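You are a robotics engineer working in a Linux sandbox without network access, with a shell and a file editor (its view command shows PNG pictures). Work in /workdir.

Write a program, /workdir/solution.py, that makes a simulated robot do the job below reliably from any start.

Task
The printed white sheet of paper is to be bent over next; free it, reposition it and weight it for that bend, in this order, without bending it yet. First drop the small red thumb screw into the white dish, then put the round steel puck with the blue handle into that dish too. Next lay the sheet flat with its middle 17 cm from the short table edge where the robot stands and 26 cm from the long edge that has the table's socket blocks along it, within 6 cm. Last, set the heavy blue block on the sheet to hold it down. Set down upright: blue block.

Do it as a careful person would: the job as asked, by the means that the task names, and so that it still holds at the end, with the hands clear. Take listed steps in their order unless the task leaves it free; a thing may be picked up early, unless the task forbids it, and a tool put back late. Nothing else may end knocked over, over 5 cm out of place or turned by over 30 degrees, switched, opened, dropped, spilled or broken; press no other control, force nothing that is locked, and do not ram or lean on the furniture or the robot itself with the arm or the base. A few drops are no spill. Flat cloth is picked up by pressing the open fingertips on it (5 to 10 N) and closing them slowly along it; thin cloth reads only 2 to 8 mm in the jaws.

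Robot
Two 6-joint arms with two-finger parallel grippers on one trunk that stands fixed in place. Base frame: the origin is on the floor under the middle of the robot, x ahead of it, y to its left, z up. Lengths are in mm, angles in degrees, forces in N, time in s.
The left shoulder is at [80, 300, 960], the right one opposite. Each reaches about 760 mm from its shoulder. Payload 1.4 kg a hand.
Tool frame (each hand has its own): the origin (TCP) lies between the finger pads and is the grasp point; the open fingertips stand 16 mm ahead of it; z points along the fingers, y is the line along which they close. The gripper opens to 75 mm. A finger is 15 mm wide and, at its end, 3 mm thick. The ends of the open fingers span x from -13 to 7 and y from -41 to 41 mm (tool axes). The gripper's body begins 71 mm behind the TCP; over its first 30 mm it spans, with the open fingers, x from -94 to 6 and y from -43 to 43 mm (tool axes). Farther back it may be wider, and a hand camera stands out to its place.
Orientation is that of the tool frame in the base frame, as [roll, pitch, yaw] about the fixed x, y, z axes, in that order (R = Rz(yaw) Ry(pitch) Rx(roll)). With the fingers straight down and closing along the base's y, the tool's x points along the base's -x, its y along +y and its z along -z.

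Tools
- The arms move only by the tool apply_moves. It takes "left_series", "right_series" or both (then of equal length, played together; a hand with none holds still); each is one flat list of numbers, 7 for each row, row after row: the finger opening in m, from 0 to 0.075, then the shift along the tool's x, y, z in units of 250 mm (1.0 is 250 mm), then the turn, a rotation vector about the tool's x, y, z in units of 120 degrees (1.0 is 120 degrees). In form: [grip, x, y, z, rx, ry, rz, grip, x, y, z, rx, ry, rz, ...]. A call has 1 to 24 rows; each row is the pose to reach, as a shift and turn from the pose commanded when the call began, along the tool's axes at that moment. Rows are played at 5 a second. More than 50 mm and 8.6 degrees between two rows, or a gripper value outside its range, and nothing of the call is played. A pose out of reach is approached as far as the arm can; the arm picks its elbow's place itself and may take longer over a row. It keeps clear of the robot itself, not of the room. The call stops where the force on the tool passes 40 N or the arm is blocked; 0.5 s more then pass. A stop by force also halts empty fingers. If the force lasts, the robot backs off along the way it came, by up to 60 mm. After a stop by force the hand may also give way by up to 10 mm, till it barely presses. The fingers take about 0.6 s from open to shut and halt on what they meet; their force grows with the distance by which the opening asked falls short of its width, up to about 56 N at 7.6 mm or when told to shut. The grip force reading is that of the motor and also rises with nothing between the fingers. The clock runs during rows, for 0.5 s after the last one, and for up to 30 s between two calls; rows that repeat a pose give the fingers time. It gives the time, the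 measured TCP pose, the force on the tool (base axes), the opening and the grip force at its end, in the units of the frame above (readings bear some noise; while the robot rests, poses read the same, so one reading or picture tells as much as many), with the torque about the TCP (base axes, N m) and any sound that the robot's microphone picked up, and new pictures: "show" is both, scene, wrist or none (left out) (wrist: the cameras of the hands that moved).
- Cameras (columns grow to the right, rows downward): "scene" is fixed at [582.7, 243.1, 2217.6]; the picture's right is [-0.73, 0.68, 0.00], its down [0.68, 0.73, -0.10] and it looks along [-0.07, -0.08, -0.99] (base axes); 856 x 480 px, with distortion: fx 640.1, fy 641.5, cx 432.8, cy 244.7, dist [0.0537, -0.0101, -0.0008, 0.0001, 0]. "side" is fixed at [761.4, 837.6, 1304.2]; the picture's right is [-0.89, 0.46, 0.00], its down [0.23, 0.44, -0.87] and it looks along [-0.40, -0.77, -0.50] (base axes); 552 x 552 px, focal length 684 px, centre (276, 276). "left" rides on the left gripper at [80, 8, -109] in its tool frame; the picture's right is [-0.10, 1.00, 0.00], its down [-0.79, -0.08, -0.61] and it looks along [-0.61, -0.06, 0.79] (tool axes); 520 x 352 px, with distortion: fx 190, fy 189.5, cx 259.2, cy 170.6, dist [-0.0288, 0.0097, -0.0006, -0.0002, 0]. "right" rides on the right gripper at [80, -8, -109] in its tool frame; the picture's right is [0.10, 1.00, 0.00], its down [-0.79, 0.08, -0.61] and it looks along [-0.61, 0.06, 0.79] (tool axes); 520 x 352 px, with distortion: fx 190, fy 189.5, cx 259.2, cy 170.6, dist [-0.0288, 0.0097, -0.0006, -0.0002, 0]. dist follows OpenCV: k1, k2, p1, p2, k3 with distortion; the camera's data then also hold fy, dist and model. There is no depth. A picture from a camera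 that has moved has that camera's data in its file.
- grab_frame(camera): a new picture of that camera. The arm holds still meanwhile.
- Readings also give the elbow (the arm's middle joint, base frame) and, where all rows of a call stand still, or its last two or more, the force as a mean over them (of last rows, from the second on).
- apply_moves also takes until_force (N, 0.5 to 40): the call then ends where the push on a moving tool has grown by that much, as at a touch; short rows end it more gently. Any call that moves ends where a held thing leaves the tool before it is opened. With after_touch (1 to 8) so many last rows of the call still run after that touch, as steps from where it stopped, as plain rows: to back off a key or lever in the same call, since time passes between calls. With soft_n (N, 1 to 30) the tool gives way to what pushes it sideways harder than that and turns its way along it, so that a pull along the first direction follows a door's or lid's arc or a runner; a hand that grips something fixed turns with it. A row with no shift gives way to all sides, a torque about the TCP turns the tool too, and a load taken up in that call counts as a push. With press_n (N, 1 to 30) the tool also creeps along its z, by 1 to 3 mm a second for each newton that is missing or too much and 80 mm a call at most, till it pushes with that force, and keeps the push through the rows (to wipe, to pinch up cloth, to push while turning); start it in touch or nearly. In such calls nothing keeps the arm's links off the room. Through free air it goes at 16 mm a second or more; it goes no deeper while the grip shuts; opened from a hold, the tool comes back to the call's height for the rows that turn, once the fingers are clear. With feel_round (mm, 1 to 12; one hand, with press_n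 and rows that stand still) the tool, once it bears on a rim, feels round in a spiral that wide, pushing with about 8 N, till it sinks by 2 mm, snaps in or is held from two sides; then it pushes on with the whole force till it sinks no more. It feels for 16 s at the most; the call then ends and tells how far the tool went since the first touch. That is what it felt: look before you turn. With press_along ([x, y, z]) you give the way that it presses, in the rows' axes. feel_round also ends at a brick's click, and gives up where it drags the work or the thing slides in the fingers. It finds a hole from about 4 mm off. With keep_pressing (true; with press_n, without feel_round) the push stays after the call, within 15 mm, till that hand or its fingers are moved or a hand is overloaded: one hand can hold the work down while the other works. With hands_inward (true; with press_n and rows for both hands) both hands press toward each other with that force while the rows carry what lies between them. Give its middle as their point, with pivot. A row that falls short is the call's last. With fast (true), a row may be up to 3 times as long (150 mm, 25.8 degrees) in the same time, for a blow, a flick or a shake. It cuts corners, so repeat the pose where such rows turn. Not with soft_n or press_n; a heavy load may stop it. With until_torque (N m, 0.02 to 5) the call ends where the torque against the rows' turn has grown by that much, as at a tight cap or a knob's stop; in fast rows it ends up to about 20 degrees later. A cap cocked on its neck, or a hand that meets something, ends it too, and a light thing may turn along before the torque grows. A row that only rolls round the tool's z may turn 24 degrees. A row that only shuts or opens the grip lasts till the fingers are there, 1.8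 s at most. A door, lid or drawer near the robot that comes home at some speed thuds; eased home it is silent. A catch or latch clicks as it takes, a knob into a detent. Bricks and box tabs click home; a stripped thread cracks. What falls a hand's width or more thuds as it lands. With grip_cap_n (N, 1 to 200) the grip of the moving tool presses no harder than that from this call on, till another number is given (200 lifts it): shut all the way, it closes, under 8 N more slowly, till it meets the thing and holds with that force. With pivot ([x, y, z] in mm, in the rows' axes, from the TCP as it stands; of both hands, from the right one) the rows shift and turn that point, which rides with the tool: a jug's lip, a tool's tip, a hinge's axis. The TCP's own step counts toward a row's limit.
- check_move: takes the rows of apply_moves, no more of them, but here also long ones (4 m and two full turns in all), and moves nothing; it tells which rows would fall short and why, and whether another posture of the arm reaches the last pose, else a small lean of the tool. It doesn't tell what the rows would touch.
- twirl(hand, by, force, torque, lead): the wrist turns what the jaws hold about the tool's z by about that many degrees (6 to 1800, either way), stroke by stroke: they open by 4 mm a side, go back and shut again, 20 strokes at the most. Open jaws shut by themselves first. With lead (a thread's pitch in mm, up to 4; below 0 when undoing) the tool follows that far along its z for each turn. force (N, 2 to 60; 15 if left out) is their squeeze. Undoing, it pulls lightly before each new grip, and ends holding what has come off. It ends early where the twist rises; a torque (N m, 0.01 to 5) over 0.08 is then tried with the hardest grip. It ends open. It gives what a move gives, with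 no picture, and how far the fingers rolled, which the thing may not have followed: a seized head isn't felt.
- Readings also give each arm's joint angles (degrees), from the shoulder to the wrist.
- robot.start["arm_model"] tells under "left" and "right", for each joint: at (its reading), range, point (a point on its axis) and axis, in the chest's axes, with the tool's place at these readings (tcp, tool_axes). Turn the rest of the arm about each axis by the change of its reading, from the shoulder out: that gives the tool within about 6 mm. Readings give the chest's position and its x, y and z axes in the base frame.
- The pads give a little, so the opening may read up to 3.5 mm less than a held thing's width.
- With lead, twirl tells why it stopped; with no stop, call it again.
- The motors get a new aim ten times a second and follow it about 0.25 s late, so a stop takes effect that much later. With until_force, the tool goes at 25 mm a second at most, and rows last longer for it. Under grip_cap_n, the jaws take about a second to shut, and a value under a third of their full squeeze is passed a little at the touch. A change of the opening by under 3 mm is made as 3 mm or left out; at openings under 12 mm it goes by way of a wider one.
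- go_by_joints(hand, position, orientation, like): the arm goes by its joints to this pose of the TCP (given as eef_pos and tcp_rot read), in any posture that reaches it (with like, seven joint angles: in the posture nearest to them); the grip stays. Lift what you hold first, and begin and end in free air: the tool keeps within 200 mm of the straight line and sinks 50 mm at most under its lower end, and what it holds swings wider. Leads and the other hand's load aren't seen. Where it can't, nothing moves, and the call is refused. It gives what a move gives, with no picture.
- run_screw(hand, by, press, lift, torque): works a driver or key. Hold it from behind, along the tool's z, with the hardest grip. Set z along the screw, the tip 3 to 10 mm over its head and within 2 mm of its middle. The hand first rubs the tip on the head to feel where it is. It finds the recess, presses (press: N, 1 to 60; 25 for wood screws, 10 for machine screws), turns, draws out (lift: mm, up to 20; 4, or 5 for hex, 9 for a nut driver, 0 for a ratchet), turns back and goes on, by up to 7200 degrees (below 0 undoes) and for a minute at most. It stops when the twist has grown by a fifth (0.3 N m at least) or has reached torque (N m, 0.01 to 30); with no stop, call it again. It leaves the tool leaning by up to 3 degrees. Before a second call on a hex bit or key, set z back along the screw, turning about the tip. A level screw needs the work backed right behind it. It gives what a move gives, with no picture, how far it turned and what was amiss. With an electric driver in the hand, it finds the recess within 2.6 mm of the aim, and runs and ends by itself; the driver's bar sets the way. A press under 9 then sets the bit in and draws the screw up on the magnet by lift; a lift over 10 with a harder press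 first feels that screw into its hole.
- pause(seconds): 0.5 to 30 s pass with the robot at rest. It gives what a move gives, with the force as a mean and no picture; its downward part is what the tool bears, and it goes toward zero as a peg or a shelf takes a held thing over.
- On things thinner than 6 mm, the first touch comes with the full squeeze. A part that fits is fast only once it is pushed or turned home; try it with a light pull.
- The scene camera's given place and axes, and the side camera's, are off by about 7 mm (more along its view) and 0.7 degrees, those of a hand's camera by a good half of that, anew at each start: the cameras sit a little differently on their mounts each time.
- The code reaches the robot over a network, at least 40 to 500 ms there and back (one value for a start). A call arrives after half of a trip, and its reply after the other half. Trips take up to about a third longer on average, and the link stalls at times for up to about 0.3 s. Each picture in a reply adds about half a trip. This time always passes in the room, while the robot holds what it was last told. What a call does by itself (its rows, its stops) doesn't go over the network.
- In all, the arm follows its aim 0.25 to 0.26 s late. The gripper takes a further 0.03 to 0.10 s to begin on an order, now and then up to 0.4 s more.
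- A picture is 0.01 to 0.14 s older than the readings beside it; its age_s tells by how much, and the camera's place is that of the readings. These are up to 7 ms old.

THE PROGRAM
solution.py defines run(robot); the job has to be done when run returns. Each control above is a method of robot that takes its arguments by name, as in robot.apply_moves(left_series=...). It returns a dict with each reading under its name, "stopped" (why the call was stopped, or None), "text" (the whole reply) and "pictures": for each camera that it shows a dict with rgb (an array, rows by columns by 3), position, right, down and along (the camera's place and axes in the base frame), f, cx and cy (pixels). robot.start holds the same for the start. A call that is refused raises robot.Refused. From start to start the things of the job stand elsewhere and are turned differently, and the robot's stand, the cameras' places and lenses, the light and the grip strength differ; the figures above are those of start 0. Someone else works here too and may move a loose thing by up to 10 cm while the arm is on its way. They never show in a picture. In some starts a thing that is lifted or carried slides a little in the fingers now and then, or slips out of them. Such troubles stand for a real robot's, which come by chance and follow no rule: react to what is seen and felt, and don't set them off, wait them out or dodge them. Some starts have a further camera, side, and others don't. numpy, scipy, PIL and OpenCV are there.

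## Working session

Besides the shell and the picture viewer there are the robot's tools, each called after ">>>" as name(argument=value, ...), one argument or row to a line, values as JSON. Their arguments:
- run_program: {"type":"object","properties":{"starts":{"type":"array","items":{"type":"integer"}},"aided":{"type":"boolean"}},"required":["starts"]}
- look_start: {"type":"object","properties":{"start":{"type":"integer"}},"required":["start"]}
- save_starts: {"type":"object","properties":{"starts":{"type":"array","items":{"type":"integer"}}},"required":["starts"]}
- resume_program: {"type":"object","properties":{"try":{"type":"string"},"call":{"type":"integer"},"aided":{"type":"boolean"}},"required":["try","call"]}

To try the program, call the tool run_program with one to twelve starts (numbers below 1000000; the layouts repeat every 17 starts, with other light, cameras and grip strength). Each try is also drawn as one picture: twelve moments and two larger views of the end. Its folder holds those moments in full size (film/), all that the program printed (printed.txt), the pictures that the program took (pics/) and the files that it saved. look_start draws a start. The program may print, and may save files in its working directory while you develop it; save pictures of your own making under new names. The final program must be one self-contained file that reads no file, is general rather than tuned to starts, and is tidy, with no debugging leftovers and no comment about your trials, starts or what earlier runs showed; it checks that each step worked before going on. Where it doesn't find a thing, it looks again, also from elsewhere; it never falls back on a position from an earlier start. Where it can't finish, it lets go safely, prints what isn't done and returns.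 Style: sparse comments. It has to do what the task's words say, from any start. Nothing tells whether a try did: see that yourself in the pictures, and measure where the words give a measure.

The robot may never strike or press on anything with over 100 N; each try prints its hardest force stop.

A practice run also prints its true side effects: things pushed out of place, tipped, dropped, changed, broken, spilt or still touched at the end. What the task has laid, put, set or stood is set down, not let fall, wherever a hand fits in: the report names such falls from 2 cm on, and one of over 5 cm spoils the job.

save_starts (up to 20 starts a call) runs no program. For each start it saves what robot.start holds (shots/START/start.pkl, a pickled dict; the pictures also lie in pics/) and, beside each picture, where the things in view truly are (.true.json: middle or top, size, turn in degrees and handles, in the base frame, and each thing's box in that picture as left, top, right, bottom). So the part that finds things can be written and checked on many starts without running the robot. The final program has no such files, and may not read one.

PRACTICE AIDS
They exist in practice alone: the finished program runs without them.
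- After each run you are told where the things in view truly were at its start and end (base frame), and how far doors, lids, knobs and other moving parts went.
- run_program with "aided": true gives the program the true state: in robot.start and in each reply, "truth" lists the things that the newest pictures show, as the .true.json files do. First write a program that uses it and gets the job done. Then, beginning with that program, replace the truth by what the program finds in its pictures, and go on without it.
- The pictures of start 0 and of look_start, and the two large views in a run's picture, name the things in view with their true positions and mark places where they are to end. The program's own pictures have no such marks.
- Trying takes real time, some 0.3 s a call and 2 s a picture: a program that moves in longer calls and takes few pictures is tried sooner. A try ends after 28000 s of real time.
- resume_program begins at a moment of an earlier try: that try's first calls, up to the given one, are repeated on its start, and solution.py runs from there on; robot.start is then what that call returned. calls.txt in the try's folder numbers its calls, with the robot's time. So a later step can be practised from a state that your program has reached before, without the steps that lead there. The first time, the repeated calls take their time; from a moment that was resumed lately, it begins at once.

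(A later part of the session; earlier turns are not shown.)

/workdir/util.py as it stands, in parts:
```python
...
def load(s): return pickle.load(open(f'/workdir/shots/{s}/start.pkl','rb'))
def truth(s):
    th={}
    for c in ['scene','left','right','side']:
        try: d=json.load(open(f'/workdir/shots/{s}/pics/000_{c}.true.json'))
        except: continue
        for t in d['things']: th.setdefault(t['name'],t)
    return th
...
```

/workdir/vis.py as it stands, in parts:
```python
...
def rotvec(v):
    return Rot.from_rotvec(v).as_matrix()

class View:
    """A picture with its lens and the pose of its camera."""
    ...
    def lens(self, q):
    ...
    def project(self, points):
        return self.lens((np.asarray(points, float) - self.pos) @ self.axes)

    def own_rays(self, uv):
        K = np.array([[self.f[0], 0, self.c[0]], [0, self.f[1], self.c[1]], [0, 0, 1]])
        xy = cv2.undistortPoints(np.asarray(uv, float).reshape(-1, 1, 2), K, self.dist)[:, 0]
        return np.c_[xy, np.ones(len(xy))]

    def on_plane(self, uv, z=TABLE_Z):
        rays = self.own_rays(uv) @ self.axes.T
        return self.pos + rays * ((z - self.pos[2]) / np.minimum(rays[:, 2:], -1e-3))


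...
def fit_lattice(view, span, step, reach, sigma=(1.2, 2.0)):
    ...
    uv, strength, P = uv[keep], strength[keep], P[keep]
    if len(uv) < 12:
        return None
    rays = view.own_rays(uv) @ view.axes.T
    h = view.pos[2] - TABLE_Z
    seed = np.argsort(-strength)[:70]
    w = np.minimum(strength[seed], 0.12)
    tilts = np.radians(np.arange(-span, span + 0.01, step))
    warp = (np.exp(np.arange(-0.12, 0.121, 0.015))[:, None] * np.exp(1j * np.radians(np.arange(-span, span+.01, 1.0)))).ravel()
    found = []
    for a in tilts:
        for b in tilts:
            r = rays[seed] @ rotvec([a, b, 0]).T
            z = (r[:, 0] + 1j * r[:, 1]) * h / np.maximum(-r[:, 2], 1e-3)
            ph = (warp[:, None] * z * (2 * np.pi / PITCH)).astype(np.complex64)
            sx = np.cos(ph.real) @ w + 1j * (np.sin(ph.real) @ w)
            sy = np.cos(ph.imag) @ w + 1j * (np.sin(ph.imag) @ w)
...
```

```bash
cd /workdir; cat > t3.py <<'E'
from util import *
from vis import *
np.set_printoptions(precision=1,suppress=True,linewidth=200)
out=[]
for c in ['left','right']:
    ims=[np.log(load(s)['pictures'][c]['rgb'].astype(np.float32).mean(2)+12) for s in range(80)]
    for (u0,v0) in ([(211,156),(315,147)] if c=='left' else [(208,147),(310,156)]):
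        K=8
        crops=[cv2.resize(i[v0-14:v0+40,u0-30:u0+30],None,fx=K,fy=K,interpolation=cv2.INTER_CUBIC) for i in ims]
        m=np.mean(crops,0)
        for it in range(4):
            T=m[64:-64,64:-64]; sh=[]
            for cr in crops:
                r=cv2.matchTemplate(cr,T,cv2.TM_CCOEFF_NORMED); sh.append(np.array(cv2.minMaxLoc(r)[3])-64)
            sh=np.array(sh,float); sh-=sh.mean(0)
            m=np.median([cv2.warpAffine(cr,np.array([[1,0,-s[0]],[0,1,-s[1]]]),cr.shape[::-1],borderMode=cv2.BORDER_REPLICATE) for cr,s in zip(crops,sh)],0).astype(np.float32)
        print(c,u0,v0,sh.std(0)/K,np.abs(sh).max(0)/K)
        e=np.exp(m); 
        thr=(np.percentile(e,15)+np.percentile(e,70))/2
        mask=(e<thr).astype(np.uint8)
        cn=max(cv2.findContours(mask,0,1)[0],key=len)[:,0].astype(float)
        cn=cn[(cn[:,1]<mask.shape[0]-30)&(cn[:,0]>10)&(cn[:,0]<mask.shape[1]-10)]
        uv=(cn+.5)/K-.5+[u0-30,v0-14]
        d=load(2); v=View(d['pictures'][c]); R=Rot.from_euler('xyz',d[c+'_tcp_rot'],degrees=True).as_matrix()
        o=R.T@(v.pos-d[c+'_eef_pos']); rays=v.own_rays(uv)@v.axes.T@R
        P=o+rays*((16-o[2])/rays[:,2:])
        k=P[:,0].argmax(); print(' tip on z=16',P[k])
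        for dx in (1,2,4,8,14,20,28):
            sel=P[np.abs(P[:,0]-(P[k,0]-dx))<.3]
            if len(sel): print('   x %.1f y %.1f %.1f'%(P[k,0]-dx,np.abs(sel[:,1]).min(),np.abs(sel[:,1]).max()))
        out.append(np.clip(e,0,255).astype(np.uint8))
cv2.imwrite('view/o.png',np.hstack(out)[::2,::2])
E
python3 t3.py
python3 -c "
from util import *
a=cv2.imread('view/o.png')
ims=[]
def crop(s,P,r=60,k=4):
    p=load(s)['pictures']['side']; u,v=np.round(project(p,P)).astype(int)
    im=cv2.copyMakeBorder(p['rgb'],200,200,200,200,0)[v+200-r:v+200+r,u+200-r:u+200+r,::-1]
    return cv2.resize(im,(480,480),interpolation=cv2.INTER_CUBIC)
sc=lambda s,P:load(s)['pictures']['side']['f']/np.linalg.norm(load(s)['pictures']['side']['position']-P)
for n,r in [('thumb screw',30),('polishing puck',45),('riser block',60),('porcelain dish',70)]:
    s=max(range(80),key=lambda s:sc(s,truth(s)[n]['centre'])); print(n,s)
    ims.append(crop(s,truth(s)[n]['centre'],r))
ims.append(crop(1,[400,300,950],75)); ims.append(crop(0,[400,300,950],110))
cv2.imwrite('view/o.png',np.vstack([np.hstack(ims[:3]),np.hstack(ims[3:])]))
"
```

```text
left 211 156 [3.4 4.1] [8.1 8.4]
 tip on z=16 [  3.2 -40.9  16. ]
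   x 2.2 y 38.8 42.6
   x 1.2 y 38.8 43.5
   x -0.8 y 38.8 45.4
   x -4.8 y 38.8 49.1
   x -10.8 y 39.3 54.9
   x -16.8 y 40.8 60.7
   x -24.8 y 42.6 71.1
left 315 147 [3.4 4.3] [8.2 8.4]
 tip on z=16 [ 3.7 39.4 16. ]
   x 2.7 y 38.0 41.3
   x 1.7 y 37.9 41.9
   x -0.3 y 37.8 43.5
   x -4.3 y 37.8 46.5
   x -10.3 y 38.2 50.9
   x -16.3 y 39.2 55.4
   x -24.3 y 40.3 63.4
right 208 147 [3.6 3.6] [8.  8.2]
 tip on z=16 [  5.6 -39.8  16. ]
   x 4.6 y 38.5 41.8
   x 3.6 y 38.4 42.5
   x 1.6 y 38.4 44.0
   x -2.4 y 38.4 47.0
   x -8.4 y 38.9 51.3
   x -14.4 y 39.8 55.8
   x -22.4 y 41.0 64.4
right 310 156 [3.5 3.3] [8.1 8.3]
 tip on z=16 [ 5.8 39.3 16. ]
   x 4.8 y 37.2 40.9
   x 3.8 y 37.1 41.9
   x 1.8 y 37.1 43.8
   x -2.2 y 37.0 47.8
   x -8.2 y 37.7 53.2
   x -14.2 y 39.2 59.0
   x -22.2 y 41.1 69.0
thumb screw 69
polishing puck 73
riser block 69
porcelain dish 65
```

View /workdir/view/o.png

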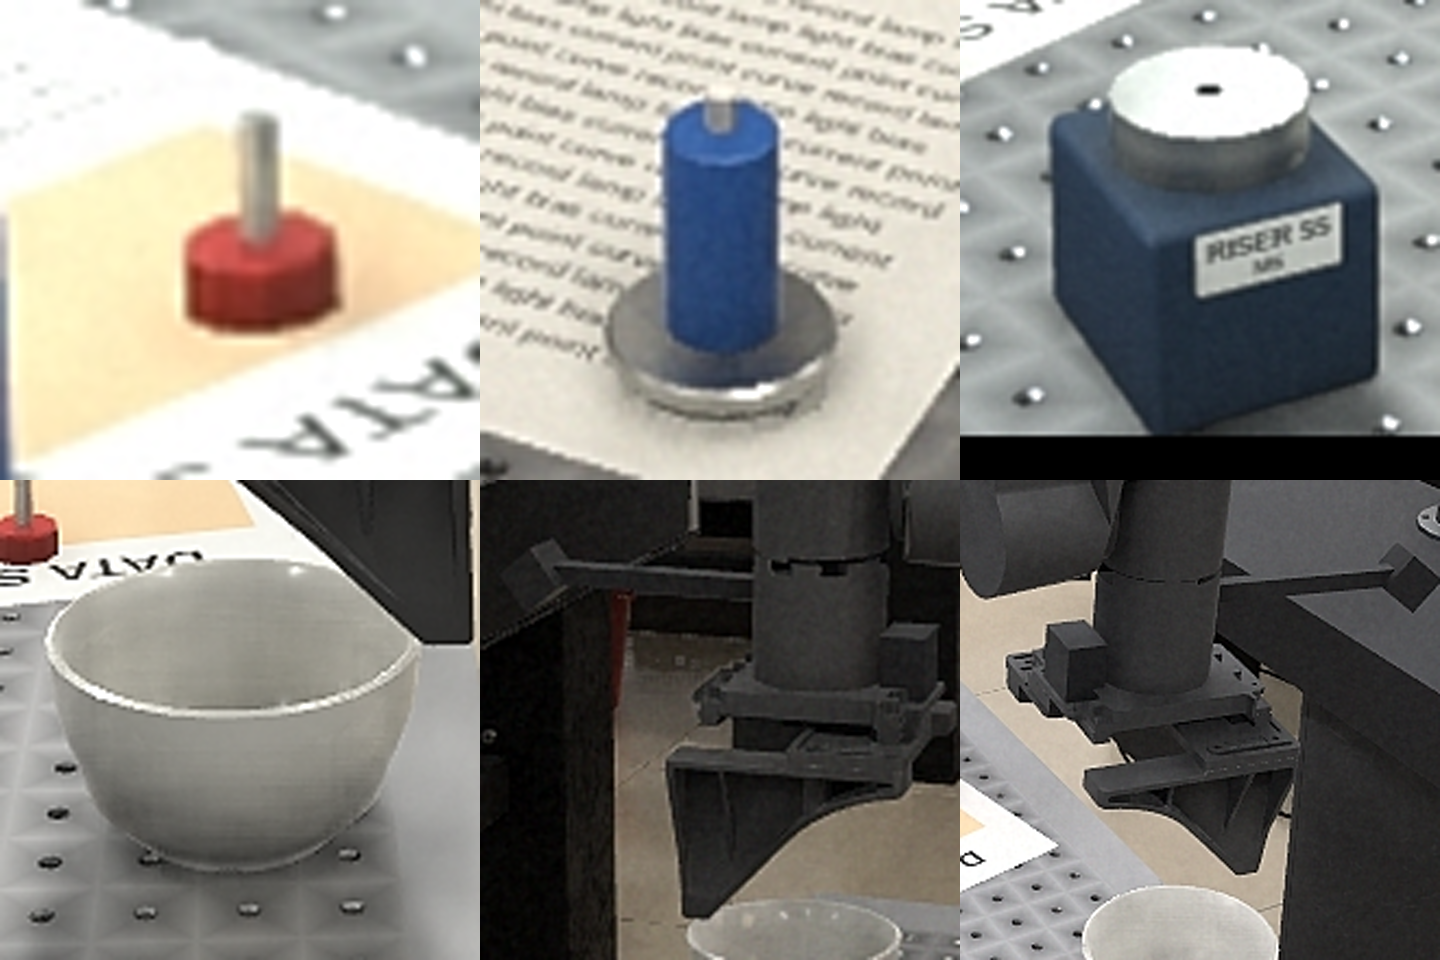

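```bash
cd /workdir; cat >> vis.py <<'E'


FINGER_TIP = np.array([5.7, 39.5, 16.0])
FINGER_OUTLINE = np.array([[-14.3, 39.5], [-8.3, 38.3], [-2.3, 37.7], [4.7, 37.8], [5.7, 38.6], [5.7, 40.3], [3.7, 42.2], [-2.3, 47.4], [-14.3, 57.4]])

def fit_mount(view, origin, axes):
    """Where the camera sits in the tool frame, from the outline of the open fingertips."""
    res = 0.25
    grey = np.log(view.rgb.astype(np.float32).mean(2) + 30)
    shape = np.ones((88, 112), np.float32)
    corner = np.array([-11.0, 31.0])
    cv2.fillPoly(shape, [np.round((FINGER_OUTLINE - corner)[:, ::-1] / res).astype(np.int32)], 0)
    shape = cv2.GaussianBlur(shape, (0, 0), 2.5)
    A, b, scores = np.zeros((3, 3)), np.zeros(3), []
    for sign in (1, -1):
        X, Y = np.meshgrid(np.arange(-27, 27, res), np.arange(17, 73, res), indexing="ij")
        uv = view.lens((np.stack([X, sign * Y, np.full(X.shape, 16.0)], -1) - origin) @ axes).astype(np.float32)
        patch = cv2.remap(grey, uv[..., 0], uv[..., 1], cv2.INTER_CUBIC)
        _, score, _, (col, row) = cv2.minMaxLoc(cv2.matchTemplate(patch, shape, cv2.TM_CCOEFF_NORMED))
        seen = (FINGER_TIP + [X[row, col] - corner[0], Y[row, col] - corner[1], 0]) * [1, sign, 1]
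        ray = (seen - origin) / np.linalg.norm(seen - origin)
        across = np.eye(3) - np.outer(ray, ray)
        A += across
        b += across @ (FINGER_TIP * [1, sign, 1])
        scores.append(score)
    return np.linalg.solve(A, b), min(scores)
E
cat > t4.py <<'E'
from util import *
from vis import *
np.set_printoptions(precision=1,suppress=True,linewidth=200)
for c in ['left','right']:
    L=[]
    for s in range(80):
        d=load(s); v=View(d['pictures'][c]); R=Rot.from_euler('xyz',d[c+'_tcp_rot'],degrees=True).as_matrix()
        o=R.T@(v.pos-d[c+'_eef_pos']); ax=R.T@v.axes
        m,sc=fit_mount(v,o,ax)
        b=fit_lattice(v,10,2,450); x=b['x']
        Rt=rotvec(x[:3])@R; tcp=x[3:]+[0,0,800]-Rt@m
        e=tcp-d[c+'_eef_pos']; e[:2]=(e[:2]-[3,19]+12.5)%25-12.5
        L.append(np.r_[m,sc*100,e,b['n']])
        if s%17 in (0,4,11): print(c,s,L[-1])
    L=np.array(L); print(c,'mean',L.mean(0),'sd',L.std(0),'\nmin',L.min(0),'max',L.max(0))
print([s for s in range(80) if 'side' not in load(s)['pictures']])
E
python3 t4.py
cat > exp1.py <<'E'

DOWN = np.diag([-1.0, 1.0, -1.0])
def tool_axes(heading, tilt):
    return Rot.from_euler("ZY", [heading, -tilt], degrees=True).as_matrix() @ DOWN
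def turn_of(R): return Rot.from_matrix(R).as_rotvec()
np.set_printoptions(precision=1,suppress=True,linewidth=220)
PH=np.array([3.,19.])
class H:
    def __init__(s,robot,side):
        s.robot,s.side=robot,side; s.grip=75
        s.take(robot.start); s.cp,s.cR=s.rp.copy(),s.rR.copy()
        v=View(robot.start['pictures'][side]); s.o=s.rR.T@(v.pos-s.rp); s.ax=s.rR.T@v.axes
        s.m,_=fit_mount(v,s.o,s.ax); s.fp=np.zeros(3); s.fR=np.eye(3); s.fix(robot.start)
    def take(s,r):
        s.r=r; s.rp=np.array(r[s.side+'_eef_pos']); s.rR=Rot.from_euler('xyz',r[s.side+'_tcp_rot'],degrees=True).as_matrix()
    def fix(s,r):
        v=View(r['pictures'][s.side]); v.axes=s.rR@s.fR@s.ax; v.pos=s.rp+s.fp+s.rR@s.fR@s.m
        b=fit_lattice(v,10,2,450)
        if b is None or b['n']<15: print('   no fit'); return
        x=b['x']; Rt=rotvec(x[:3])@s.rR@s.fR; e=x[3:]+[0,0,800]-Rt@s.m-s.rp
        e[:2]=(e[:2]-PH-s.fp[:2]+12.5)%25-12.5+s.fp[:2]
        s.fp=e; s.fR=s.rR.T@Rt
        print('   fit n',b['n'],'coh %.2f'%b['coh'],'fp',e,'fR',np.degrees(turn_of(s.fR)),'sd',b['sd'][3:],'true',s.rp+s.fp)
    def go(s,p,R,grip=None,step=30,show='wrist',hold=0,rel=True,**kw):
        if grip is not None: s.grip=grip
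        dp=np.asarray(p,float)-(s.rp+s.fp); dr=turn_of(R@(s.rR@s.fR).T)
        return s.by(dp,dr,step,show,hold,**kw)
    def by(s,dp,dr=np.zeros(3),step=30,show='none',hold=0,**kw):
        dp=np.asarray(dp,float)
        n=int(min(24-hold,max(1,np.ceil(np.linalg.norm(dp)/step),np.ceil(np.degrees(np.linalg.norm(dr))/6))))
        rows=[]
        for t in list(np.arange(1,n+1)/n)+[1]*hold: rows+=[s.grip/1000,*(s.cR.T@dp*t/250),*(np.degrees(s.cR.T@dr)*t/120)]
        r=s.robot.apply_moves(**{s.side+'_series':[float(a) for a in rows]},show=show,**kw)
        s.cp=s.cp+dp; s.cR=rotvec(dr)@s.cR; s.take(r)
        print(s.side[0],'%.1f'%r['time_s'],'dp',dp,'read',s.rp,'-cmd',s.rp-s.cp,np.degrees(turn_of(s.rR@s.cR.T)),'F',r[s.side+'_wrist_force'],'g',r[s.side+'_finger_gap'],r[s.side+'_finger_force'],r['stopped'] or '')
        if s.side in r.get('pictures',{}): s.fix(r)
        return r
E
cat vis.py exp1.py - > solution.py <<'E'
def run(robot):
    L=H(robot,'left'); Rr=H(robot,'right')
    L.go([400,300,950],tool_axes(0,0))
    Rr.go([400,-300,950],tool_axes(0,0))
    Rr.go([300,-520,950],tool_axes(-45,10),show='none')
    r=L.go([300,560,950],tool_axes(45,10),show='scene')
    print(r['text']); print([k for k in r])
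    for p,t in [([440,300,930],20),([480,100,930],20),([560,30,930],35),([620,50,920],45),([620,50,920],45),([620,50,920],45),([540,-100,920],45),([640,300,930],35)]:
        h=np.degrees(np.arctan2(p[1]-300,p[0]-60))
        r=L.go(p,tool_axes(h,t)); print('     q',r['left_joint angles'])
    for d in ([2,0,0],[2,0,0],[2,0,0],[-2,0,0],[-2,0,0],[-2,0,0],[-2,0,0],[0,2,0],[0,2,0],[0,-2,0],[0,-2,0],[0,-2,0],[0,-2,0],[0,-2,0],[0,0,-3],[0,0,-3],[0,0,-3],[0,0,-3],[0,0,3],[0,0,3],[0,0,3],[0,0,3],[0,0,3],[0,0,0]):
        L.by(d)
E
```

```text
left 0 [  81.1    2.8 -108.    85.9   -0.6    0.8    2.    90. ]
left 4 [  75.5    8.9 -103.6   93.3   -0.6   -0.6    1.7   75. ]
left 11 [ 72.3   7.4 -97.9  59.4  11.7  -3.8  22.   42. ]
left 17 [  83.5    8.  -111.9   91.9   -0.2    1.2    3.9   88. ]
left 21 [  74.9    9.8 -106.3   89.9   -0.9   -0.1    2.1   72. ]
left 28 [  80.9    8.7 -100.    57.8    3.2   -0.3    9.6   42. ]
left 34 [  84.5    8.4 -107.7   91.5   -0.3    0.7    1.7   89. ]
left 38 [  72.1    9.4 -102.9   92.    -0.9   -0.3    2.2   76. ]
left 45 [ 66.    8.1 -89.6  60.3 -11.   -3.1  19.2  43. ]
left 51 [  83.     6.8 -106.5   86.3   -0.4    0.7    1.8   93. ]
left 55 [  84.     7.  -109.    87.7    0.1   -0.8    1.3   75. ]
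left 62 [ 66.3   8.1 -96.9  59.4 -12.1  -3.1  24.1  39. ]
left 68 [  80.5    8.5 -109.    91.9   -0.6    0.9    2.5   87. ]
left 72 [  86.     9.7 -110.    89.4    0.1   -0.6    1.5   69. ]
left 79 [ 69.   11.2 -93.5  59.1 -12.1  -3.3  18.6  43. ]
left mean [  80.     8.2 -107.    83.5   -0.3    0.6    3.5   58.6] sd [ 4.7  2.6  4.4  8.4  2.7  1.1  4.2 12.9] 
min [  66.     1.9 -115.6   57.8  -12.1   -3.8    0.7   32. ] max [ 88.6  14.  -89.6  94.7  11.7   2.2  24.1  93. ]
right 0 [  82.7   -6.8 -108.2   93.     0.     0.7    2.2   83. ]
right 4 [  77.6   -6.8 -112.4   82.6   -0.7    0.2    2.3   77. ]
right 11 [  81.4   -8.5 -104.8   80.2   -0.     1.8    4.8   65. ]
right 17 [  82.8   -2.7 -108.7   94.     0.3    1.1    1.8   88. ]
right 21 [  81.2  -10.7 -103.1   88.8    0.     1.5    1.2   87. ]
right 28 [  86.3   -8.9 -110.9   93.9    0.2   -0.     3.2   62. ]
right 34 [  85.3  -13.3 -111.8   91.3    0.9    1.5    0.5   76. ]
right 38 [  80.4  -10.7 -107.2   89.5   -0.2    0.8    3.9   82. ]
right 45 [  83.2   -8.4 -110.2   85.4    0.4    0.1    3.6   57. ]
right 51 [  78.7   -6.4 -105.2   92.8    0.1    0.1    2.1   85. ]
right 55 [  84.8   -9.2 -112.2   83.7   -0.5    1.4    4.9   82. ]
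right 62 [  80.1  -11.2 -104.4   76.9    0.2    1.6    3.9   65. ]
right 68 [  85.8   -7.5 -112.5   89.3    0.5    1.4    2.3   86. ]
right 72 [  74.4   -7.7 -106.6   89.7   -1.     1.     2.7   82. ]
right 79 [  79.3  -12.4 -106.9   80.1    0.4    0.3    4.7   59. ]
right mean [  80.9   -7.5 -107.5   88.7    0.1    1.     2.8   75.5] sd [3.7 2.7 3.7 4.6 0.5 0.7 1.2 7.9] 
min [  69.9  -13.7 -115.8   68.8   -1.2   -0.4    0.5   57. ] max [ 91.1  -0.7 -98.4  95.8   1.1   2.7   8.1  89. ]
[]
```

>>> run_program(
  starts=[4],
  aided=true,
)

```text
start 4: the program ran to its end; ended at 41 s after 36 calls; force stops 0; side effects: none; picture: runs/006_start4/film.png
truly, at the start (base frame, mm): thumb screw middle [476.0, -46.0, 814.0], turned 128.0 degrees; porcelain dish middle [463.0, 220.0, 826.0], turned -177.0 degrees; polishing puck middle [534.0, 51.0, 825.0], turned 4.0 degrees; data sheet middle [550.0, -50.0, 800.0], its own corners [[478.0, -217.0, 800.0], [684.0, -173.0, 800.0], [622.0, 117.0, 801.0], [416.0, 73.0, 800.0]], 100% lying open; riser block middle [636.0, 267.0, 827.0], turned 124.0 degrees
truly, at the end (base frame, mm): thumb screw middle [476.0, -46.0, 814.0], turned 128.0 degrees; porcelain dish middle [463.0, 220.0, 826.0], turned -177.0 degrees; polishing puck middle [534.0, 51.0, 825.0], turned 4.0 degrees; data sheet middle [550.0, -50.0, 800.0], its own corners [[478.0, -217.0, 800.0], [684.0, -173.0, 800.0], [622.0, 117.0, 801.0], [416.0, 73.0, 800.0]], 100% lying open; riser block middle [636.0, 267.0, 827.0], turned 124.0 degrees; first detector console power switch middle [854.0, 80.0, 911.0], turned to -7.0 degrees (shut -7.0, open 7.0); first detector console lamp knob middle [944.0, 60.0, 915.0], turned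 to 0.0 degrees (shut 0.0, open 220.0)
truly, parts that move: first detector console power switch turns from -7 (shut) to 7 (open) degrees: -7 at the start, -7 to -7 on the way, -7 at the end; first detector console store button slides from 0 (shut) to 3 (open) mm: -0 at the start, -0 to -0 on the way, -0 at the end; first detector console clear button slides from 0 (shut) to 3 (open) mm: -0 at the start, -0 to -0 on the way, -0 at the end; first detector console lamp knob turns from 0 (shut) to 220 (open) degrees: 0 at the start, 0 to 0 on the way, 0 at the end; first detector console bias knob turns from 0 (shut) to 165 (open) degrees: 0 at the start, 0 to 0 on the way, 0 at the end; first detector console sensor knob turns from 0 (shut) to 165 (open) degrees: 0 at the start, 0 to 0 on the way, 0 at the end
0.  0.] read [640.6 305.9 919.9] -cmd [ -6.  -10.1   2. ] [ 0.  -0.9 -0.9] F [-4.0, -0.2, 0.7] g 75.1 0.1 
l 26.3 dp [-2.  0.  0.] read [637.8 306.2 912. ] -cmd [-6.8 -9.8 -5.9] [-0.   0.3 -0.8] F [2.9, 0.0, -0.3] g 75.1 0.0 
l 27.1 dp [-2.  0.  0.] read [634.  305.5 905.9] -cmd [ -8.6 -10.5 -12. ] [-0.   1.  -0.8] F [8.7, -0.5, 0.3] g 75.1 0.0 
l 28.1 dp [-2.  0.  0.] read [631.3 305.2 907.3] -cmd [ -9.3 -10.8 -10.6] [-0.   0.8 -0.9] F [-4.5, -0.9, -1.6] g 75.1 0.1 
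l 28.8 dp [0. 2. 0.] read [631.5 307.1 907.5] -cmd [ -9.1 -10.9 -10.4] [-0.1  0.8 -0.8] F [0.2, -0.5, -0.7] g 75.1 0.1 
l 29.6 dp [0. 2. 0.] read [631.3 309.3 907.3] -cmd [ -9.3 -10.7 -10.6] [-0.1  0.8 -0.7] F [-0.6, -0.4, -1.5] g 75.1 0.0 
l 30.4 dp [ 0. -2.  0.] read [631.6 308.4 909.5] -cmd [-9.  -9.6 -8.4] [-0.1  0.6 -0.8] F [1.4, 0.7, -0.3] g 75.1 0.0 
l 31.1 dp [ 0. -2.  0.] read [632.  307.3 909.6] -cmd [-8.6 -8.7 -8.3] [-0.1  0.6 -0.9] F [5.1, 0.0, 0.5] g 75.1 0.0 
l 31.9 dp [ 0. -2.  0.] read [631.9 306.5 909.3] -cmd [-8.7 -7.5 -8.6] [-0.1  0.6 -1. ] F [-0.5, 0.9, -1.4] g 75.1 0.0 
l 32.6 dp [ 0. -2.  0.] read [631.7 305.1 909.6] -cmd [-8.9 -6.9 -8.3] [-0.1  0.6 -1. ] F [0.0, 0.1, -1.3] g 75.1 0.0 
l 33.4 dp [ 0. -2.  0.] read [631.9 302.2 908.2] -cmd [-8.7 -7.8 -9.7] [-0.2  0.6 -1. ] F [8.9, 0.6, 2.1] g 75.1 0.0 
l 34.1 dp [ 0.  0. -3.] read [631.4 302.3 904.2] -cmd [ -9.2  -7.7 -10.7] [-0.2  0.9 -1. ] F [8.0, 1.1, 1.1] g 75.1 0.1 
l 35.0 dp [ 0.  0. -3.] read [631.7 301.5 901.3] -cmd [ -8.9  -8.5 -10.6] [-0.3  0.8 -1.1] F [15.8, 0.7, 2.2] g 75.1 0.1 
l 35.9 dp [ 0.  0. -3.] read [630.9 301.3 898.7] -cmd [ -9.7  -8.7 -10.2] [-0.3  0.9 -1.1] F [-1.4, -0.2, -0.5] g 75.1 0.1 
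l 36.6 dp [ 0.  0. -3.] read [632.1 301.5 897.4] -cmd [-8.5 -8.5 -8.5] [-0.3  0.7 -1.1] F [14.1, -0.2, 2.2] g 75.1 0.1 
l 37.4 dp [0. 0. 3.] read [630.9 301.3 899.1] -cmd [-9.7 -8.7 -9.8] [-0.3  0.7 -1.1] F [-6.7, -0.1, -2.5] g 75.1 0.1 
l 38.1 dp [0. 0. 3.] read [631.6 301.6 903.5] -cmd [-9.  -8.4 -8.4] [-0.3  0.4 -1.1] F [-3.7, 0.1, -1.0] g 75.1 0.0 
l 38.9 dp [0. 0. 3.] read [631.8 301.8 908.3] -cmd [-8.8 -8.2 -6.6] [-0.2  0.1 -1. ] F [-5.1, 0.5, -1.9] g 75.1 0.0 
l 39.8 dp [0. 0. 3.] read [632.  302.1 915.3] -cmd [-8.6 -7.9 -2.6] [-0.2 -0.2 -1. ] F [-14.2, -0.3, -4.1] g 75.1 0.1 
l 40.5 dp [0. 0. 3.] read [633.2 302.3 923.3] -cmd [-7.4 -7.7  2.4] [-0.3 -0.8 -1. ] F [-5.1, -0.3, -1.3] g 75.1 0.1 
l 41.3 dp [0. 0. 0.] read [633.2 302.1 923. ] -cmd [-7.4 -7.9  2.1] [-0.3 -0.8 -1. ] F [-3.8, 0.9, -1.7] g 75.1 0.0
```

```bash
cd /workdir; head -64 runs/006_start4/printed.txt | cut -c1-330; ls runs/006_start4 runs/006_start4/pics
```

```text
   fit n 75 coh 0.73 fp [-0.6 -0.6  1.7] fR [-0.7 -6.6 -1.6] sd [0.1 0.2 0.2] true [399.7 298.3 901. ]
   fit n 77 coh 0.81 fp [-0.7  0.2  2.3] fR [-1.1  0.9 -4.1] sd [0.2 0.2 0.2] true [ 397.2 -303.   886.5]
l 1.1 dp [ 0.3  1.7 49. ] read [398.7 299.6 948.4] -cmd [-1.9 -1.   0.1] [ 0.2 -0.3  0.3] F [-4.7, -0.4, -1.3] g 75.1 0.0 
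   fit n 81 coh 0.85 fp [ 0.3 -0.7 -2.3] fR [-0.8 -6.7 -1.5] sd [0.2 0.3 0.3] true [399.  298.9 946.1]
r 2.4 dp [ 2.8  3.  63.5] read [ 398.7 -300.2  942.2] -cmd [-2.   0.  -5.5] [-0.   0.9  0.2] F [-0.5, -1.0, -4.0] g 75.1 0.1 
   fit n 102 coh 0.96 fp [-0.6  0.1  1.5] fR [-1.1  0.9 -4. ] sd [0.2 0.2 0.2] true [ 398.1 -300.1  943.7]
r 4.9 dp [ -98.1 -219.9    6.3] read [ 301.  -518.2  952. ] -cmd [-1.6  2.  -2. ] [0.3 0.6 0.3] F [4.2, -0.8, 0.7] g 75.1 0.0 
l 7.4 dp [-99.  261.1   3.9] read [300.9 560.4 952.6] -cmd [-0.7 -1.3  0.5] [ 0.3  0.1 -0. ] F [-3.9, -5.7, -3.0] g 75.1 0.1 
time_s: 7.4
left_eef_pos: [300.9, 560.4, 952.6]
left_tcp_rot: [-179.5, 3.2, -136.9]
left_wrist_force: [-3.9, -5.7, -3.0]
left_moment: [0.08, -0.01, 0.09]
left_finger_gap: 75.1
left_finger_force: 0.1
left_joint angles: [-47.1, 25.4, 0.0, 79.1, 72.3, 89.2, -4.0]
left_elbow: [151.1, 398.0, 1197.8]
right_eef_pos: [301.2, -518.0, 952.0]
right_tcp_rot: [-179.5, 11.2, 131.0]
right_wrist_force: [0.8, -0.7, -1.1]
right_moment: [0.02, 0.06, 0.02]
right_finger_gap: 75.1
right_finger_force: 0.1
right_joint angles: [-42.1, 11.0, 0.0, 97.9, 60.0, 91.9, 6.8]
right_elbow: [112.1, -346.9, 1219.2]
left joints allow a turn about the tool's z of: [120.0, -120.0]
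chest position: [0.1, -0.1, 960.3]
chest axes: [[1.0, 0.0, 0.0], [0.0, 1.0, 0.0], [0.0, 0.0, 1.0]]
['stopped', 'text', 'time_s', 'left_eef_pos', 'left_tcp_rot', 'left_wrist_force', 'left_moment', 'left_finger_gap', 'left_finger_force', 'left_joint angles', 'left_elbow', 'right_eef_pos', 'right_tcp_rot', 'right_wrist_force', 'right_moment', 'right_finger_gap', 'right_finger_force', 'right_joint angles', 'right_elbow', "left jo
l 10.0 dp [ 138.8 -259.7  -20.3] read [437.  301.2 932.2] -cmd [-3.4 -0.7  0.4] [-0.1  0.2 -0.4] F [-4.4, 0.2, -0.5] g 75.1 0.1 
   fit n 93 coh 0.77 fp [-1.6  0.4  7.9] fR [-1.  -6.3 -1.5] sd [0.1 0.2 0.2] true [435.4 301.6 940.1]
     q [-0.5, 21.2, 0.0, 89.3, 56.5, 88.8, -2.3]
l 12.1 dp [  44.6 -201.6  -10.1] read [483.8 101.7 924. ] -cmd [-1.2  1.4  2.3] [-0.2 -0.4  0.2] F [-10.7, 5.5, -3.2] g 75.1 0.1 
   fit n 92 coh 0.74 fp [  0.3 -10.3   5. ] fR [-1.1 -5.7 -1.4] sd [0.1 0.1 0.1] true [484.1  91.4 929. ]
     q [24.9, 42.6, 0.0, 58.1, 64.9, 89.2, -1.5]
l 13.6 dp [ 75.9 -61.4   1. ] read [559.7  42.7 925.8] -cmd [-1.2  3.7  3.1] [-0.   0.1  0.7] F [-13.0, 6.5, -4.3] g 75.1 0.1 
   fit n 79 coh 0.80 fp [  4.3 -13.7   6.1] fR [-1.1 -5.1 -1.2] sd [0.1 0.1 0.2] true [564.   29.  931.9]
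     q [27.0, 55.5, 0.0, 37.2, 58.6, 88.5, -2.2]
l 14.8 dp [ 56.   21.  -11.9] read [615.9  59.5 904.2] -cmd [-0.9 -0.4 -6.6] [0.4 0.6 0. ] F [9.3, -3.9, 1.1] g 75.1 0.0 
   fit n 40 coh 0.68 fp [  1.6 -11.3   7.6] fR [-0.5 -5.8 -0.6] sd [0.1 0.2 0.2] true [617.5  48.2 911.8]
     q [23.1, 54.7, 0.0, 47.8, 38.2, 88.1, -2.7]
l 15.7 dp [2.5 1.8 8.2] read [618.2  60.2 916.8] -cmd [-1.2 -1.6 -2.2] [ 0.1 -0.1 -0.7] F [6.0, -3.1, 1.6] g 75.1 0.0 
   fit n 44 coh 0.70 fp [  0.8 -12.4   7.2] fR [-0.3 -5.9 -0.5] sd [0.2 0.2 0.3] true [619.   47.8 924. ]
     q [23.0, 54.6, 0.0, 45.5, 39.9, 88.5, -2.1]
l 16.6 dp [ 1.   2.2 -4. ] read [619.8  61.4 921. ] -cmd [-0.6 -2.6  6. ] [ 0.  -0.7 -0.8] F [-9.3, 3.4, -1.3] g 75.1 0.1 
   fit n 47 coh 0.75 fp [ -0.5 -13.9  10.3] fR [-0.8 -5.3 -0.8] sd [0.2 0.2 0.3] true [619.3  47.5 931.3]
     q [23.0, 55.7, 0.0, 42.4, 42.3, 89.1, -1.5]
l 18.4 dp [ -79.3 -147.5  -11.3] read [541.7 -82.9 909.6] -cmd [0.6 0.6 5.9] [-0.3 -0.5  0. ] F [5.2, -4.3, 1.7] g 75.1 0.1 
   fit n 67 coh 0.74 fp [ -3.2 -16.6   6.1] fR [-1.3 -5.6 -1.3] sd [0.2 0.1 0.2] true [538.5 -99.5 915.7]
     q [38.2, 58.6, 0.0, 39.5, 42.3, 88.7, -1.3]
l 22.2 dp [101.5 399.5  14.3] read [640.2 305.4 921.2] -cmd [ -2.4 -10.6   3.3] [ 0.  -0.9 -0.9] F [-5.5, 0.0, 0.6] g 75.1 0.0 
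   fit n 78 coh 0.85 fp [-7.1 -8.7  2.8] fR [-0.5 -5.1 -0.5] sd [0.1 0.2 0.2] true [633.1 296.7 924. ]
     q [-1.0, 66.1, 0.0, 18.1, 66.1, 87.7, -2.9]
l 23.1 dp [2. 0. 0.] read [639.8 306.3 921.6] -cmd [-4.8 -9.7  3.7] [ 0.  -0.9 -0.9] F [-3.0, 0.7, 1.0] g 75.1 0.1 
l 23.9 dp [2. 0. 0.] read [639.8 306.3 921.6] -cmd [-6.8 -9.7  3.7] [ 0.  -0.9 -0.9] F [-3.9, -0.6, 0.7] g 75.1 0.0 
l 24.6 dp [2. 0. 0.] read [641.1 305.9 920.2] -cmd [ -7.5 -10.1   2.3] [ 0.  -1.  -0.9] F [-2.3, 0.3, 1.0] g 75.1 0.1 
l 25.6 dp [-2.  0.  0.] read [640.6 305.9 919.9] -cmd [ -6.  -10.1   2. ] [ 0.  -0.9 -0.9] F [-4.0, -0.2, 0.7] g 75.1 0.1 
l 26.3 dp [-2.  0.  0.] read [637.8 306.2 912. ] -cmd [-6.8 -9.8 -5.9] [-0.   0.3 -0.8] F [2.9, 0.0, -0.3] g 75.1 0.0 
l 27.1 dp [-2.  0.  0.] read [634.  305.5 905.9] -cmd [ -8.6 -10.5 -12. ] [-0.   1.  -0.8] F [8.7, -0.5, 0.3] g 75.1 0.0 
l 28.1 dp [-2.  0.  0.] read [631.3 305.2 907.3] -cmd [ -9.3 -10.8 -10.6] [-0.   0.8 -0.9] F [-4.5, -0.9, -1.6] g 75.1 0.1 
l 28.8 dp [0. 2. 0.] read [631.5 307.1 907.5] -cmd [ -9.1 -10.9 -10.4] [-0.1  0.8 -0.8] F [0.2, -0.5, -0.7] g 75.1 0.1 
l 29.6 dp [0. 2. 0.] read [631.3 309.3 907.3] -cmd [ -9.3 -10.7 -10.6] [-0.1  0.8 -0.7] F [-0.6, -0.4, -1.5] g 75.1 0.0 
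l 30.4 dp [ 0. -2.  0.] read [631.6 308.4 909.5] -cmd [-9.  -9.6 -8.4] [-0.1  0.6 -0.8] F [1.4, 0.7, -0.3] g 75.1 0.0 
l 31.1 dp [ 0. -2.  0.] read [632.  307.3 909.6] -cmd [-8.6 -8.7 -8.3] [-0.1  0.6 -0.9] F [5.1, 0.0, 0.5] g 75.1 0.0 
runs/006_start4:
calls.txt
film
film.png
pics
printed.txt
solution.py

runs/006_start4/pics:
000_left.json
000_left.png
000_right.json
000_right.png
000_scene.json
000_scene.png
000_side.json
000_side.png
001_left.json
001_left.png
002_right.json
002_right.png
004_scene.json
004_scene.png
005_left.json
005_left.png
006_left.json
006_left.png
007_left.json
007_left.png
009_left.json
009_left.png
010_left.json
010_left.png
011_left.json
011_left.png
012_left.json
012_left.png
013_left.json
013_left.png
```

```bash
cd /workdir; cat > mont.py <<'E'
import sys,cv2,numpy as np,glob,os
cols=int(sys.argv[1]); w=int(sys.argv[2]); ims=[]
for f in sys.argv[3:]:
    im=cv2.imread(f); h=int(w*352/520); k=min(w/im.shape[1],h/im.shape[0]); im=cv2.resize(im,None,fx=k,fy=k,interpolation=cv2.INTER_AREA if k<1 else cv2.INTER_CUBIC)
    c=np.zeros((h,w,3),np.uint8); c[:im.shape[0],:im.shape[1]]=im[:h,:w]
    cv2.putText(c,os.path.basename(f)[:-4],(4,16),0,.5,(0,0,255),1); ims.append(c)
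while len(ims)%cols: ims.append(ims[0]*0)
cv2.imwrite('/workdir/view/o.png',np.vstack([np.hstack(ims[i:i+cols]) for i in range(0,len(ims),cols)]))
E
python3 mont.py 3 520 $(ls runs/006_start4/pics/*.png | tail -9)
```

```text
(no output)
```

View /workdir/view/o.png

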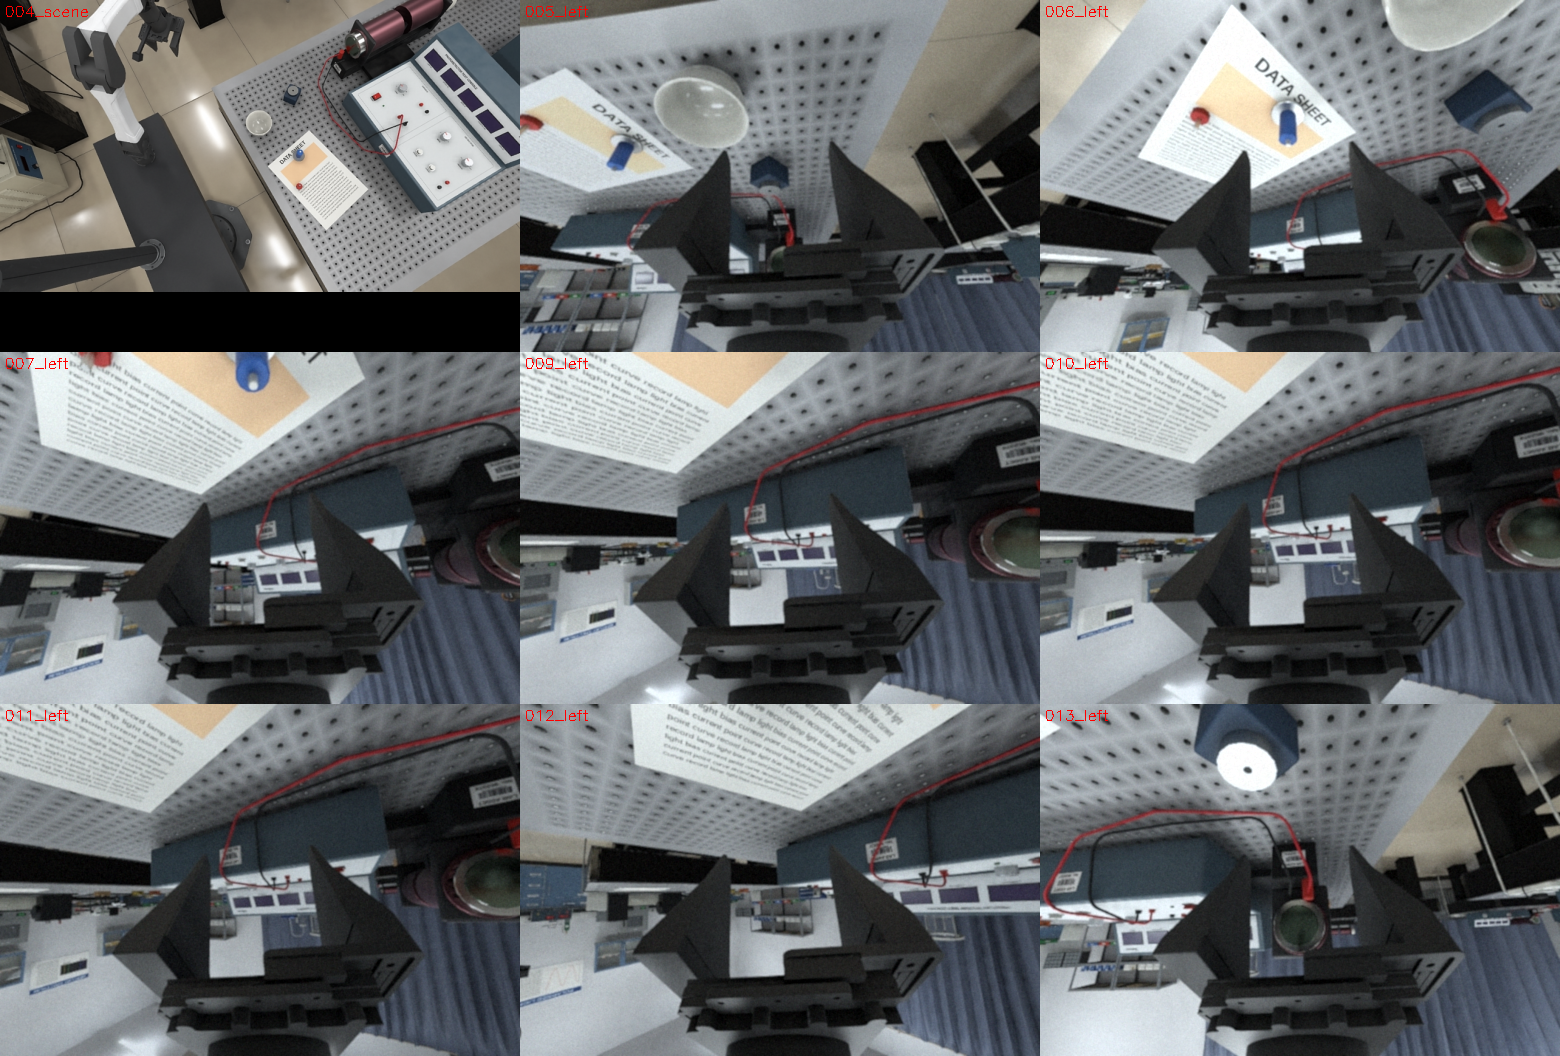

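```bash
cd /workdir; sed -i 's/np.exp(np.arange(-0.12, 0.121, 0.015))/np.exp(np.linspace(-0.012, 0.012, 17) * span)/; s/np.arange(-span, span+.01, 1.0)/np.linspace(-span, span, 21)/' vis.py; cat > t5.py <<'E'
from util import *
from vis import *
np.set_printoptions(precision=2,suppress=True,linewidth=200)
L=[];C={}
for s in range(80):
    d=load(s); v=View(d['pictures']['scene']); T=truth(s)
    b=fit_lattice(v,3,1,2000); x=b['x']
    sc=np.array(T['data sheet']['centre'])
    N=b['nodes'][:,:2]
    def border(a,sg):
        u,c=np.unique(a*sg,return_counts=True); return sg*u[c>=4].max()
    x0=border(N[:,0],-1); y1=border(N[:,1],1); y0=border(N[:,1],-1)
    off=np.array([sc[0]-128-x0,sc[1]+455.2-y1])
    pos=np.r_[x[3:5]+off,x[5]+800]
    e=pos-v.pos
    v.pos=pos; v.axes=rotvec(x[:3])@v.axes
    errs=[]
    for t in json.load(open(f'shots/{s}/pics/000_scene.true.json'))['things']:
        if t['name']=='thumb screw':
            bx=t['box']; errs=v.on_plane([[(bx[0]+bx[2])/2,(bx[1]+bx[3])/2]],808)[0,:2]-t['centre'][:2]
    L.append(np.r_[b['n'],e,errs,y1-y0,np.degrees(x[:3])])
    if s<8: print(s,L[-1],b['sd'][3:])
    def col(P):
        uv=np.round(v.project(P)).astype(int).reshape(-1,2); uv=np.clip(uv,0,[855,479]); return np.median(v.rgb[uv[:,1],uv[:,0]],0)
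    tab=col(np.c_[N+off+[12.5,6],np.full(len(N),800)])
    ring=lambda c,r,z:np.array([[c[0]+r*np.cos(a),c[1]+r*np.sin(a),z] for a in np.arange(0,6.28,.3)])
    bl=T['riser block']; Rb=rotvec([0,0,np.radians(bl['yaw'])])
    Rs=rotvec([0,0,np.radians(12)])
    for k,P in dict(red=ring(T['thumb screw']['centre'],7,808),blue=ring(T['polishing puck']['centre'],7,840),dish=ring(T['porcelain dish']['centre'],30,850),
        block=np.array([[a*20,b*24,17] for a in(-1,1) for b in(-1,1)])@Rb.T+bl['centre'],paper=np.array([[a*98,b,0] for a in(-1,1) for b in range(-140,140,20)])@Rs.T+sc,orange=np.array([[a,70,0] for a in range(-60,60,10)])@Rs.T+sc).items():
        C.setdefault(k,[]).append(col(P)/tab)
    C.setdefault('tab',[]).append(tab)
L=np.array(L); print(L.mean(0),L.std(0),L.min(0),L.max(0),sep='\n')
for k,c in C.items(): print(k,*np.percentile(c,[0,10,50,90,100],axis=0))
E
python3 t5.py
```

```text
0 [436.    -7.53   3.59  -7.27   0.5    1.14 850.     0.33   0.26   0.3 ] [1.04 0.65 0.17]
1 [315.    -5.52   1.06  13.33   0.98  -0.76 700.     0.19  -0.2    0.13] [0.66 0.52 0.2 ]
2 [359.    -1.21  -0.78   2.96  -3.57  -1.56 850.     0.31   0.2   -0.43] [0.68 0.53 0.43]
3 [300.    -0.14  -4.45  -5.36   1.05  -1.64 700.     0.24  -0.25   0.3 ] [0.53 0.4  0.25]
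4 [377.     4.95   4.4  -12.79  -0.    -0.6  850.     0.54   0.05   0.43] [0.54 0.34 0.25]
5 [376.   -12.49  -0.49   8.5   -2.99  -0.85 850.     0.46   0.04  -0.09] [0.5  0.34 0.24]
6 [379.     0.77   9.42 -19.    -1.33  -2.03 850.    -0.28   0.27  -0.2 ] [0.52 0.34 0.25]
7 [285.    -0.68   8.01   1.64   0.74  -1.02 675.     0.48   0.48   0.28] [0.6  0.46 0.29]
[353.39  -1.3    2.66  -1.55  -0.55   1.11 795.94   0.03   0.04  -0.04]
[40.04  4.05  9.29  8.01  1.3   8.72 65.84  0.38  0.37  0.36]
[285.   -12.49 -14.27 -19.03  -3.57  -2.51 675.    -1.16  -0.9   -1.11]
[441.     7.76  51.1   13.67   2.03  51.98 850.     0.88   0.76   0.69]
red [0.99 0.32 0.28] [1.05 0.39 0.36] [1.11 0.44 0.4 ] [1.18 0.57 0.54] [1.6  1.59 1.55]
blue [0.4  0.65 0.96] [0.46 0.69 1.08] [0.51 0.74 1.17] [0.63 0.81 1.23] [1.42 1.42 1.38]
dish [0.36 0.37 0.36] [0.42 0.42 0.42] [0.88 0.88 0.82] [1.15 1.14 1.07] [1.21 1.2  1.13]
block [0.34 0.41 0.49] [0.36 0.43 0.52] [0.39 0.46 0.55] [0.41 0.48 0.58] [1.32 1.33 1.31]
paper [1.11 1.11 1.09] [1.47 1.48 1.44] [1.6  1.6  1.56] [1.68 1.68 1.63] [1.72 1.71 1.66]
orange [1.21 1.21 0.98] [1.47 1.27 1.02] [1.59 1.35 1.08] [1.68 1.43 1.14] [1.76 1.63 1.59]
tab [114. 117. 115.] [130.   132.9  128.95] [147.   145.25 144.  ] [165.  165.  164.1] [210. 211. 217.]
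```

```bash
cd /workdir; cat > t6.py <<'E'
from util import *
from vis import *
out=[]
cands=sorted(range(80),key=lambda s:abs(load(s)['pictures']['side']['position'][0]-400)/abs(load(s)['pictures']['side']['position'][1]-300))
for s in [cands[0],69]:
    d=load(s); c='left'; v=View(d['pictures'][c]); R=Rot.from_euler('xyz',d[c+'_tcp_rot'],degrees=True).as_matrix()
    x=fit_lattice(v,10,2,450)['x']; Rt=rotvec(x[:3])@R
    sv=View(d['pictures']['side']); print(s,sv.pos)
    Z,X=np.meshgrid(np.arange(-280,50,.5),np.arange(-180,170,.5),indexing='ij')
    uv=sv.project(np.stack([X,0*X,Z],-1)@Rt.T+d[c+'_eef_pos']).astype(np.float32)
    im=cv2.remap(sv.rgb,uv[...,0],uv[...,1],cv2.INTER_CUBIC); im=(255*(im/255.)**.6).astype(np.uint8)[:,:,::-1].copy()
    for a in range(-150,170,50):
        for b in range(-250,50,50): cv2.drawMarker(im,((a+180)*2,(b+280)*2),(0,0,255) if a==b==0 else (0,255,0),0,8)
    cv2.circle(im,(260*2,171*2),5,(255,0,0),2)
    out.append(im)
cv2.imwrite('view/o.png',np.hstack(out))
E
python3 t6.py
```

```text
65 [ 441.2  869.4 1111.7]
69 [ 836.9  711.7 1108.4]
```

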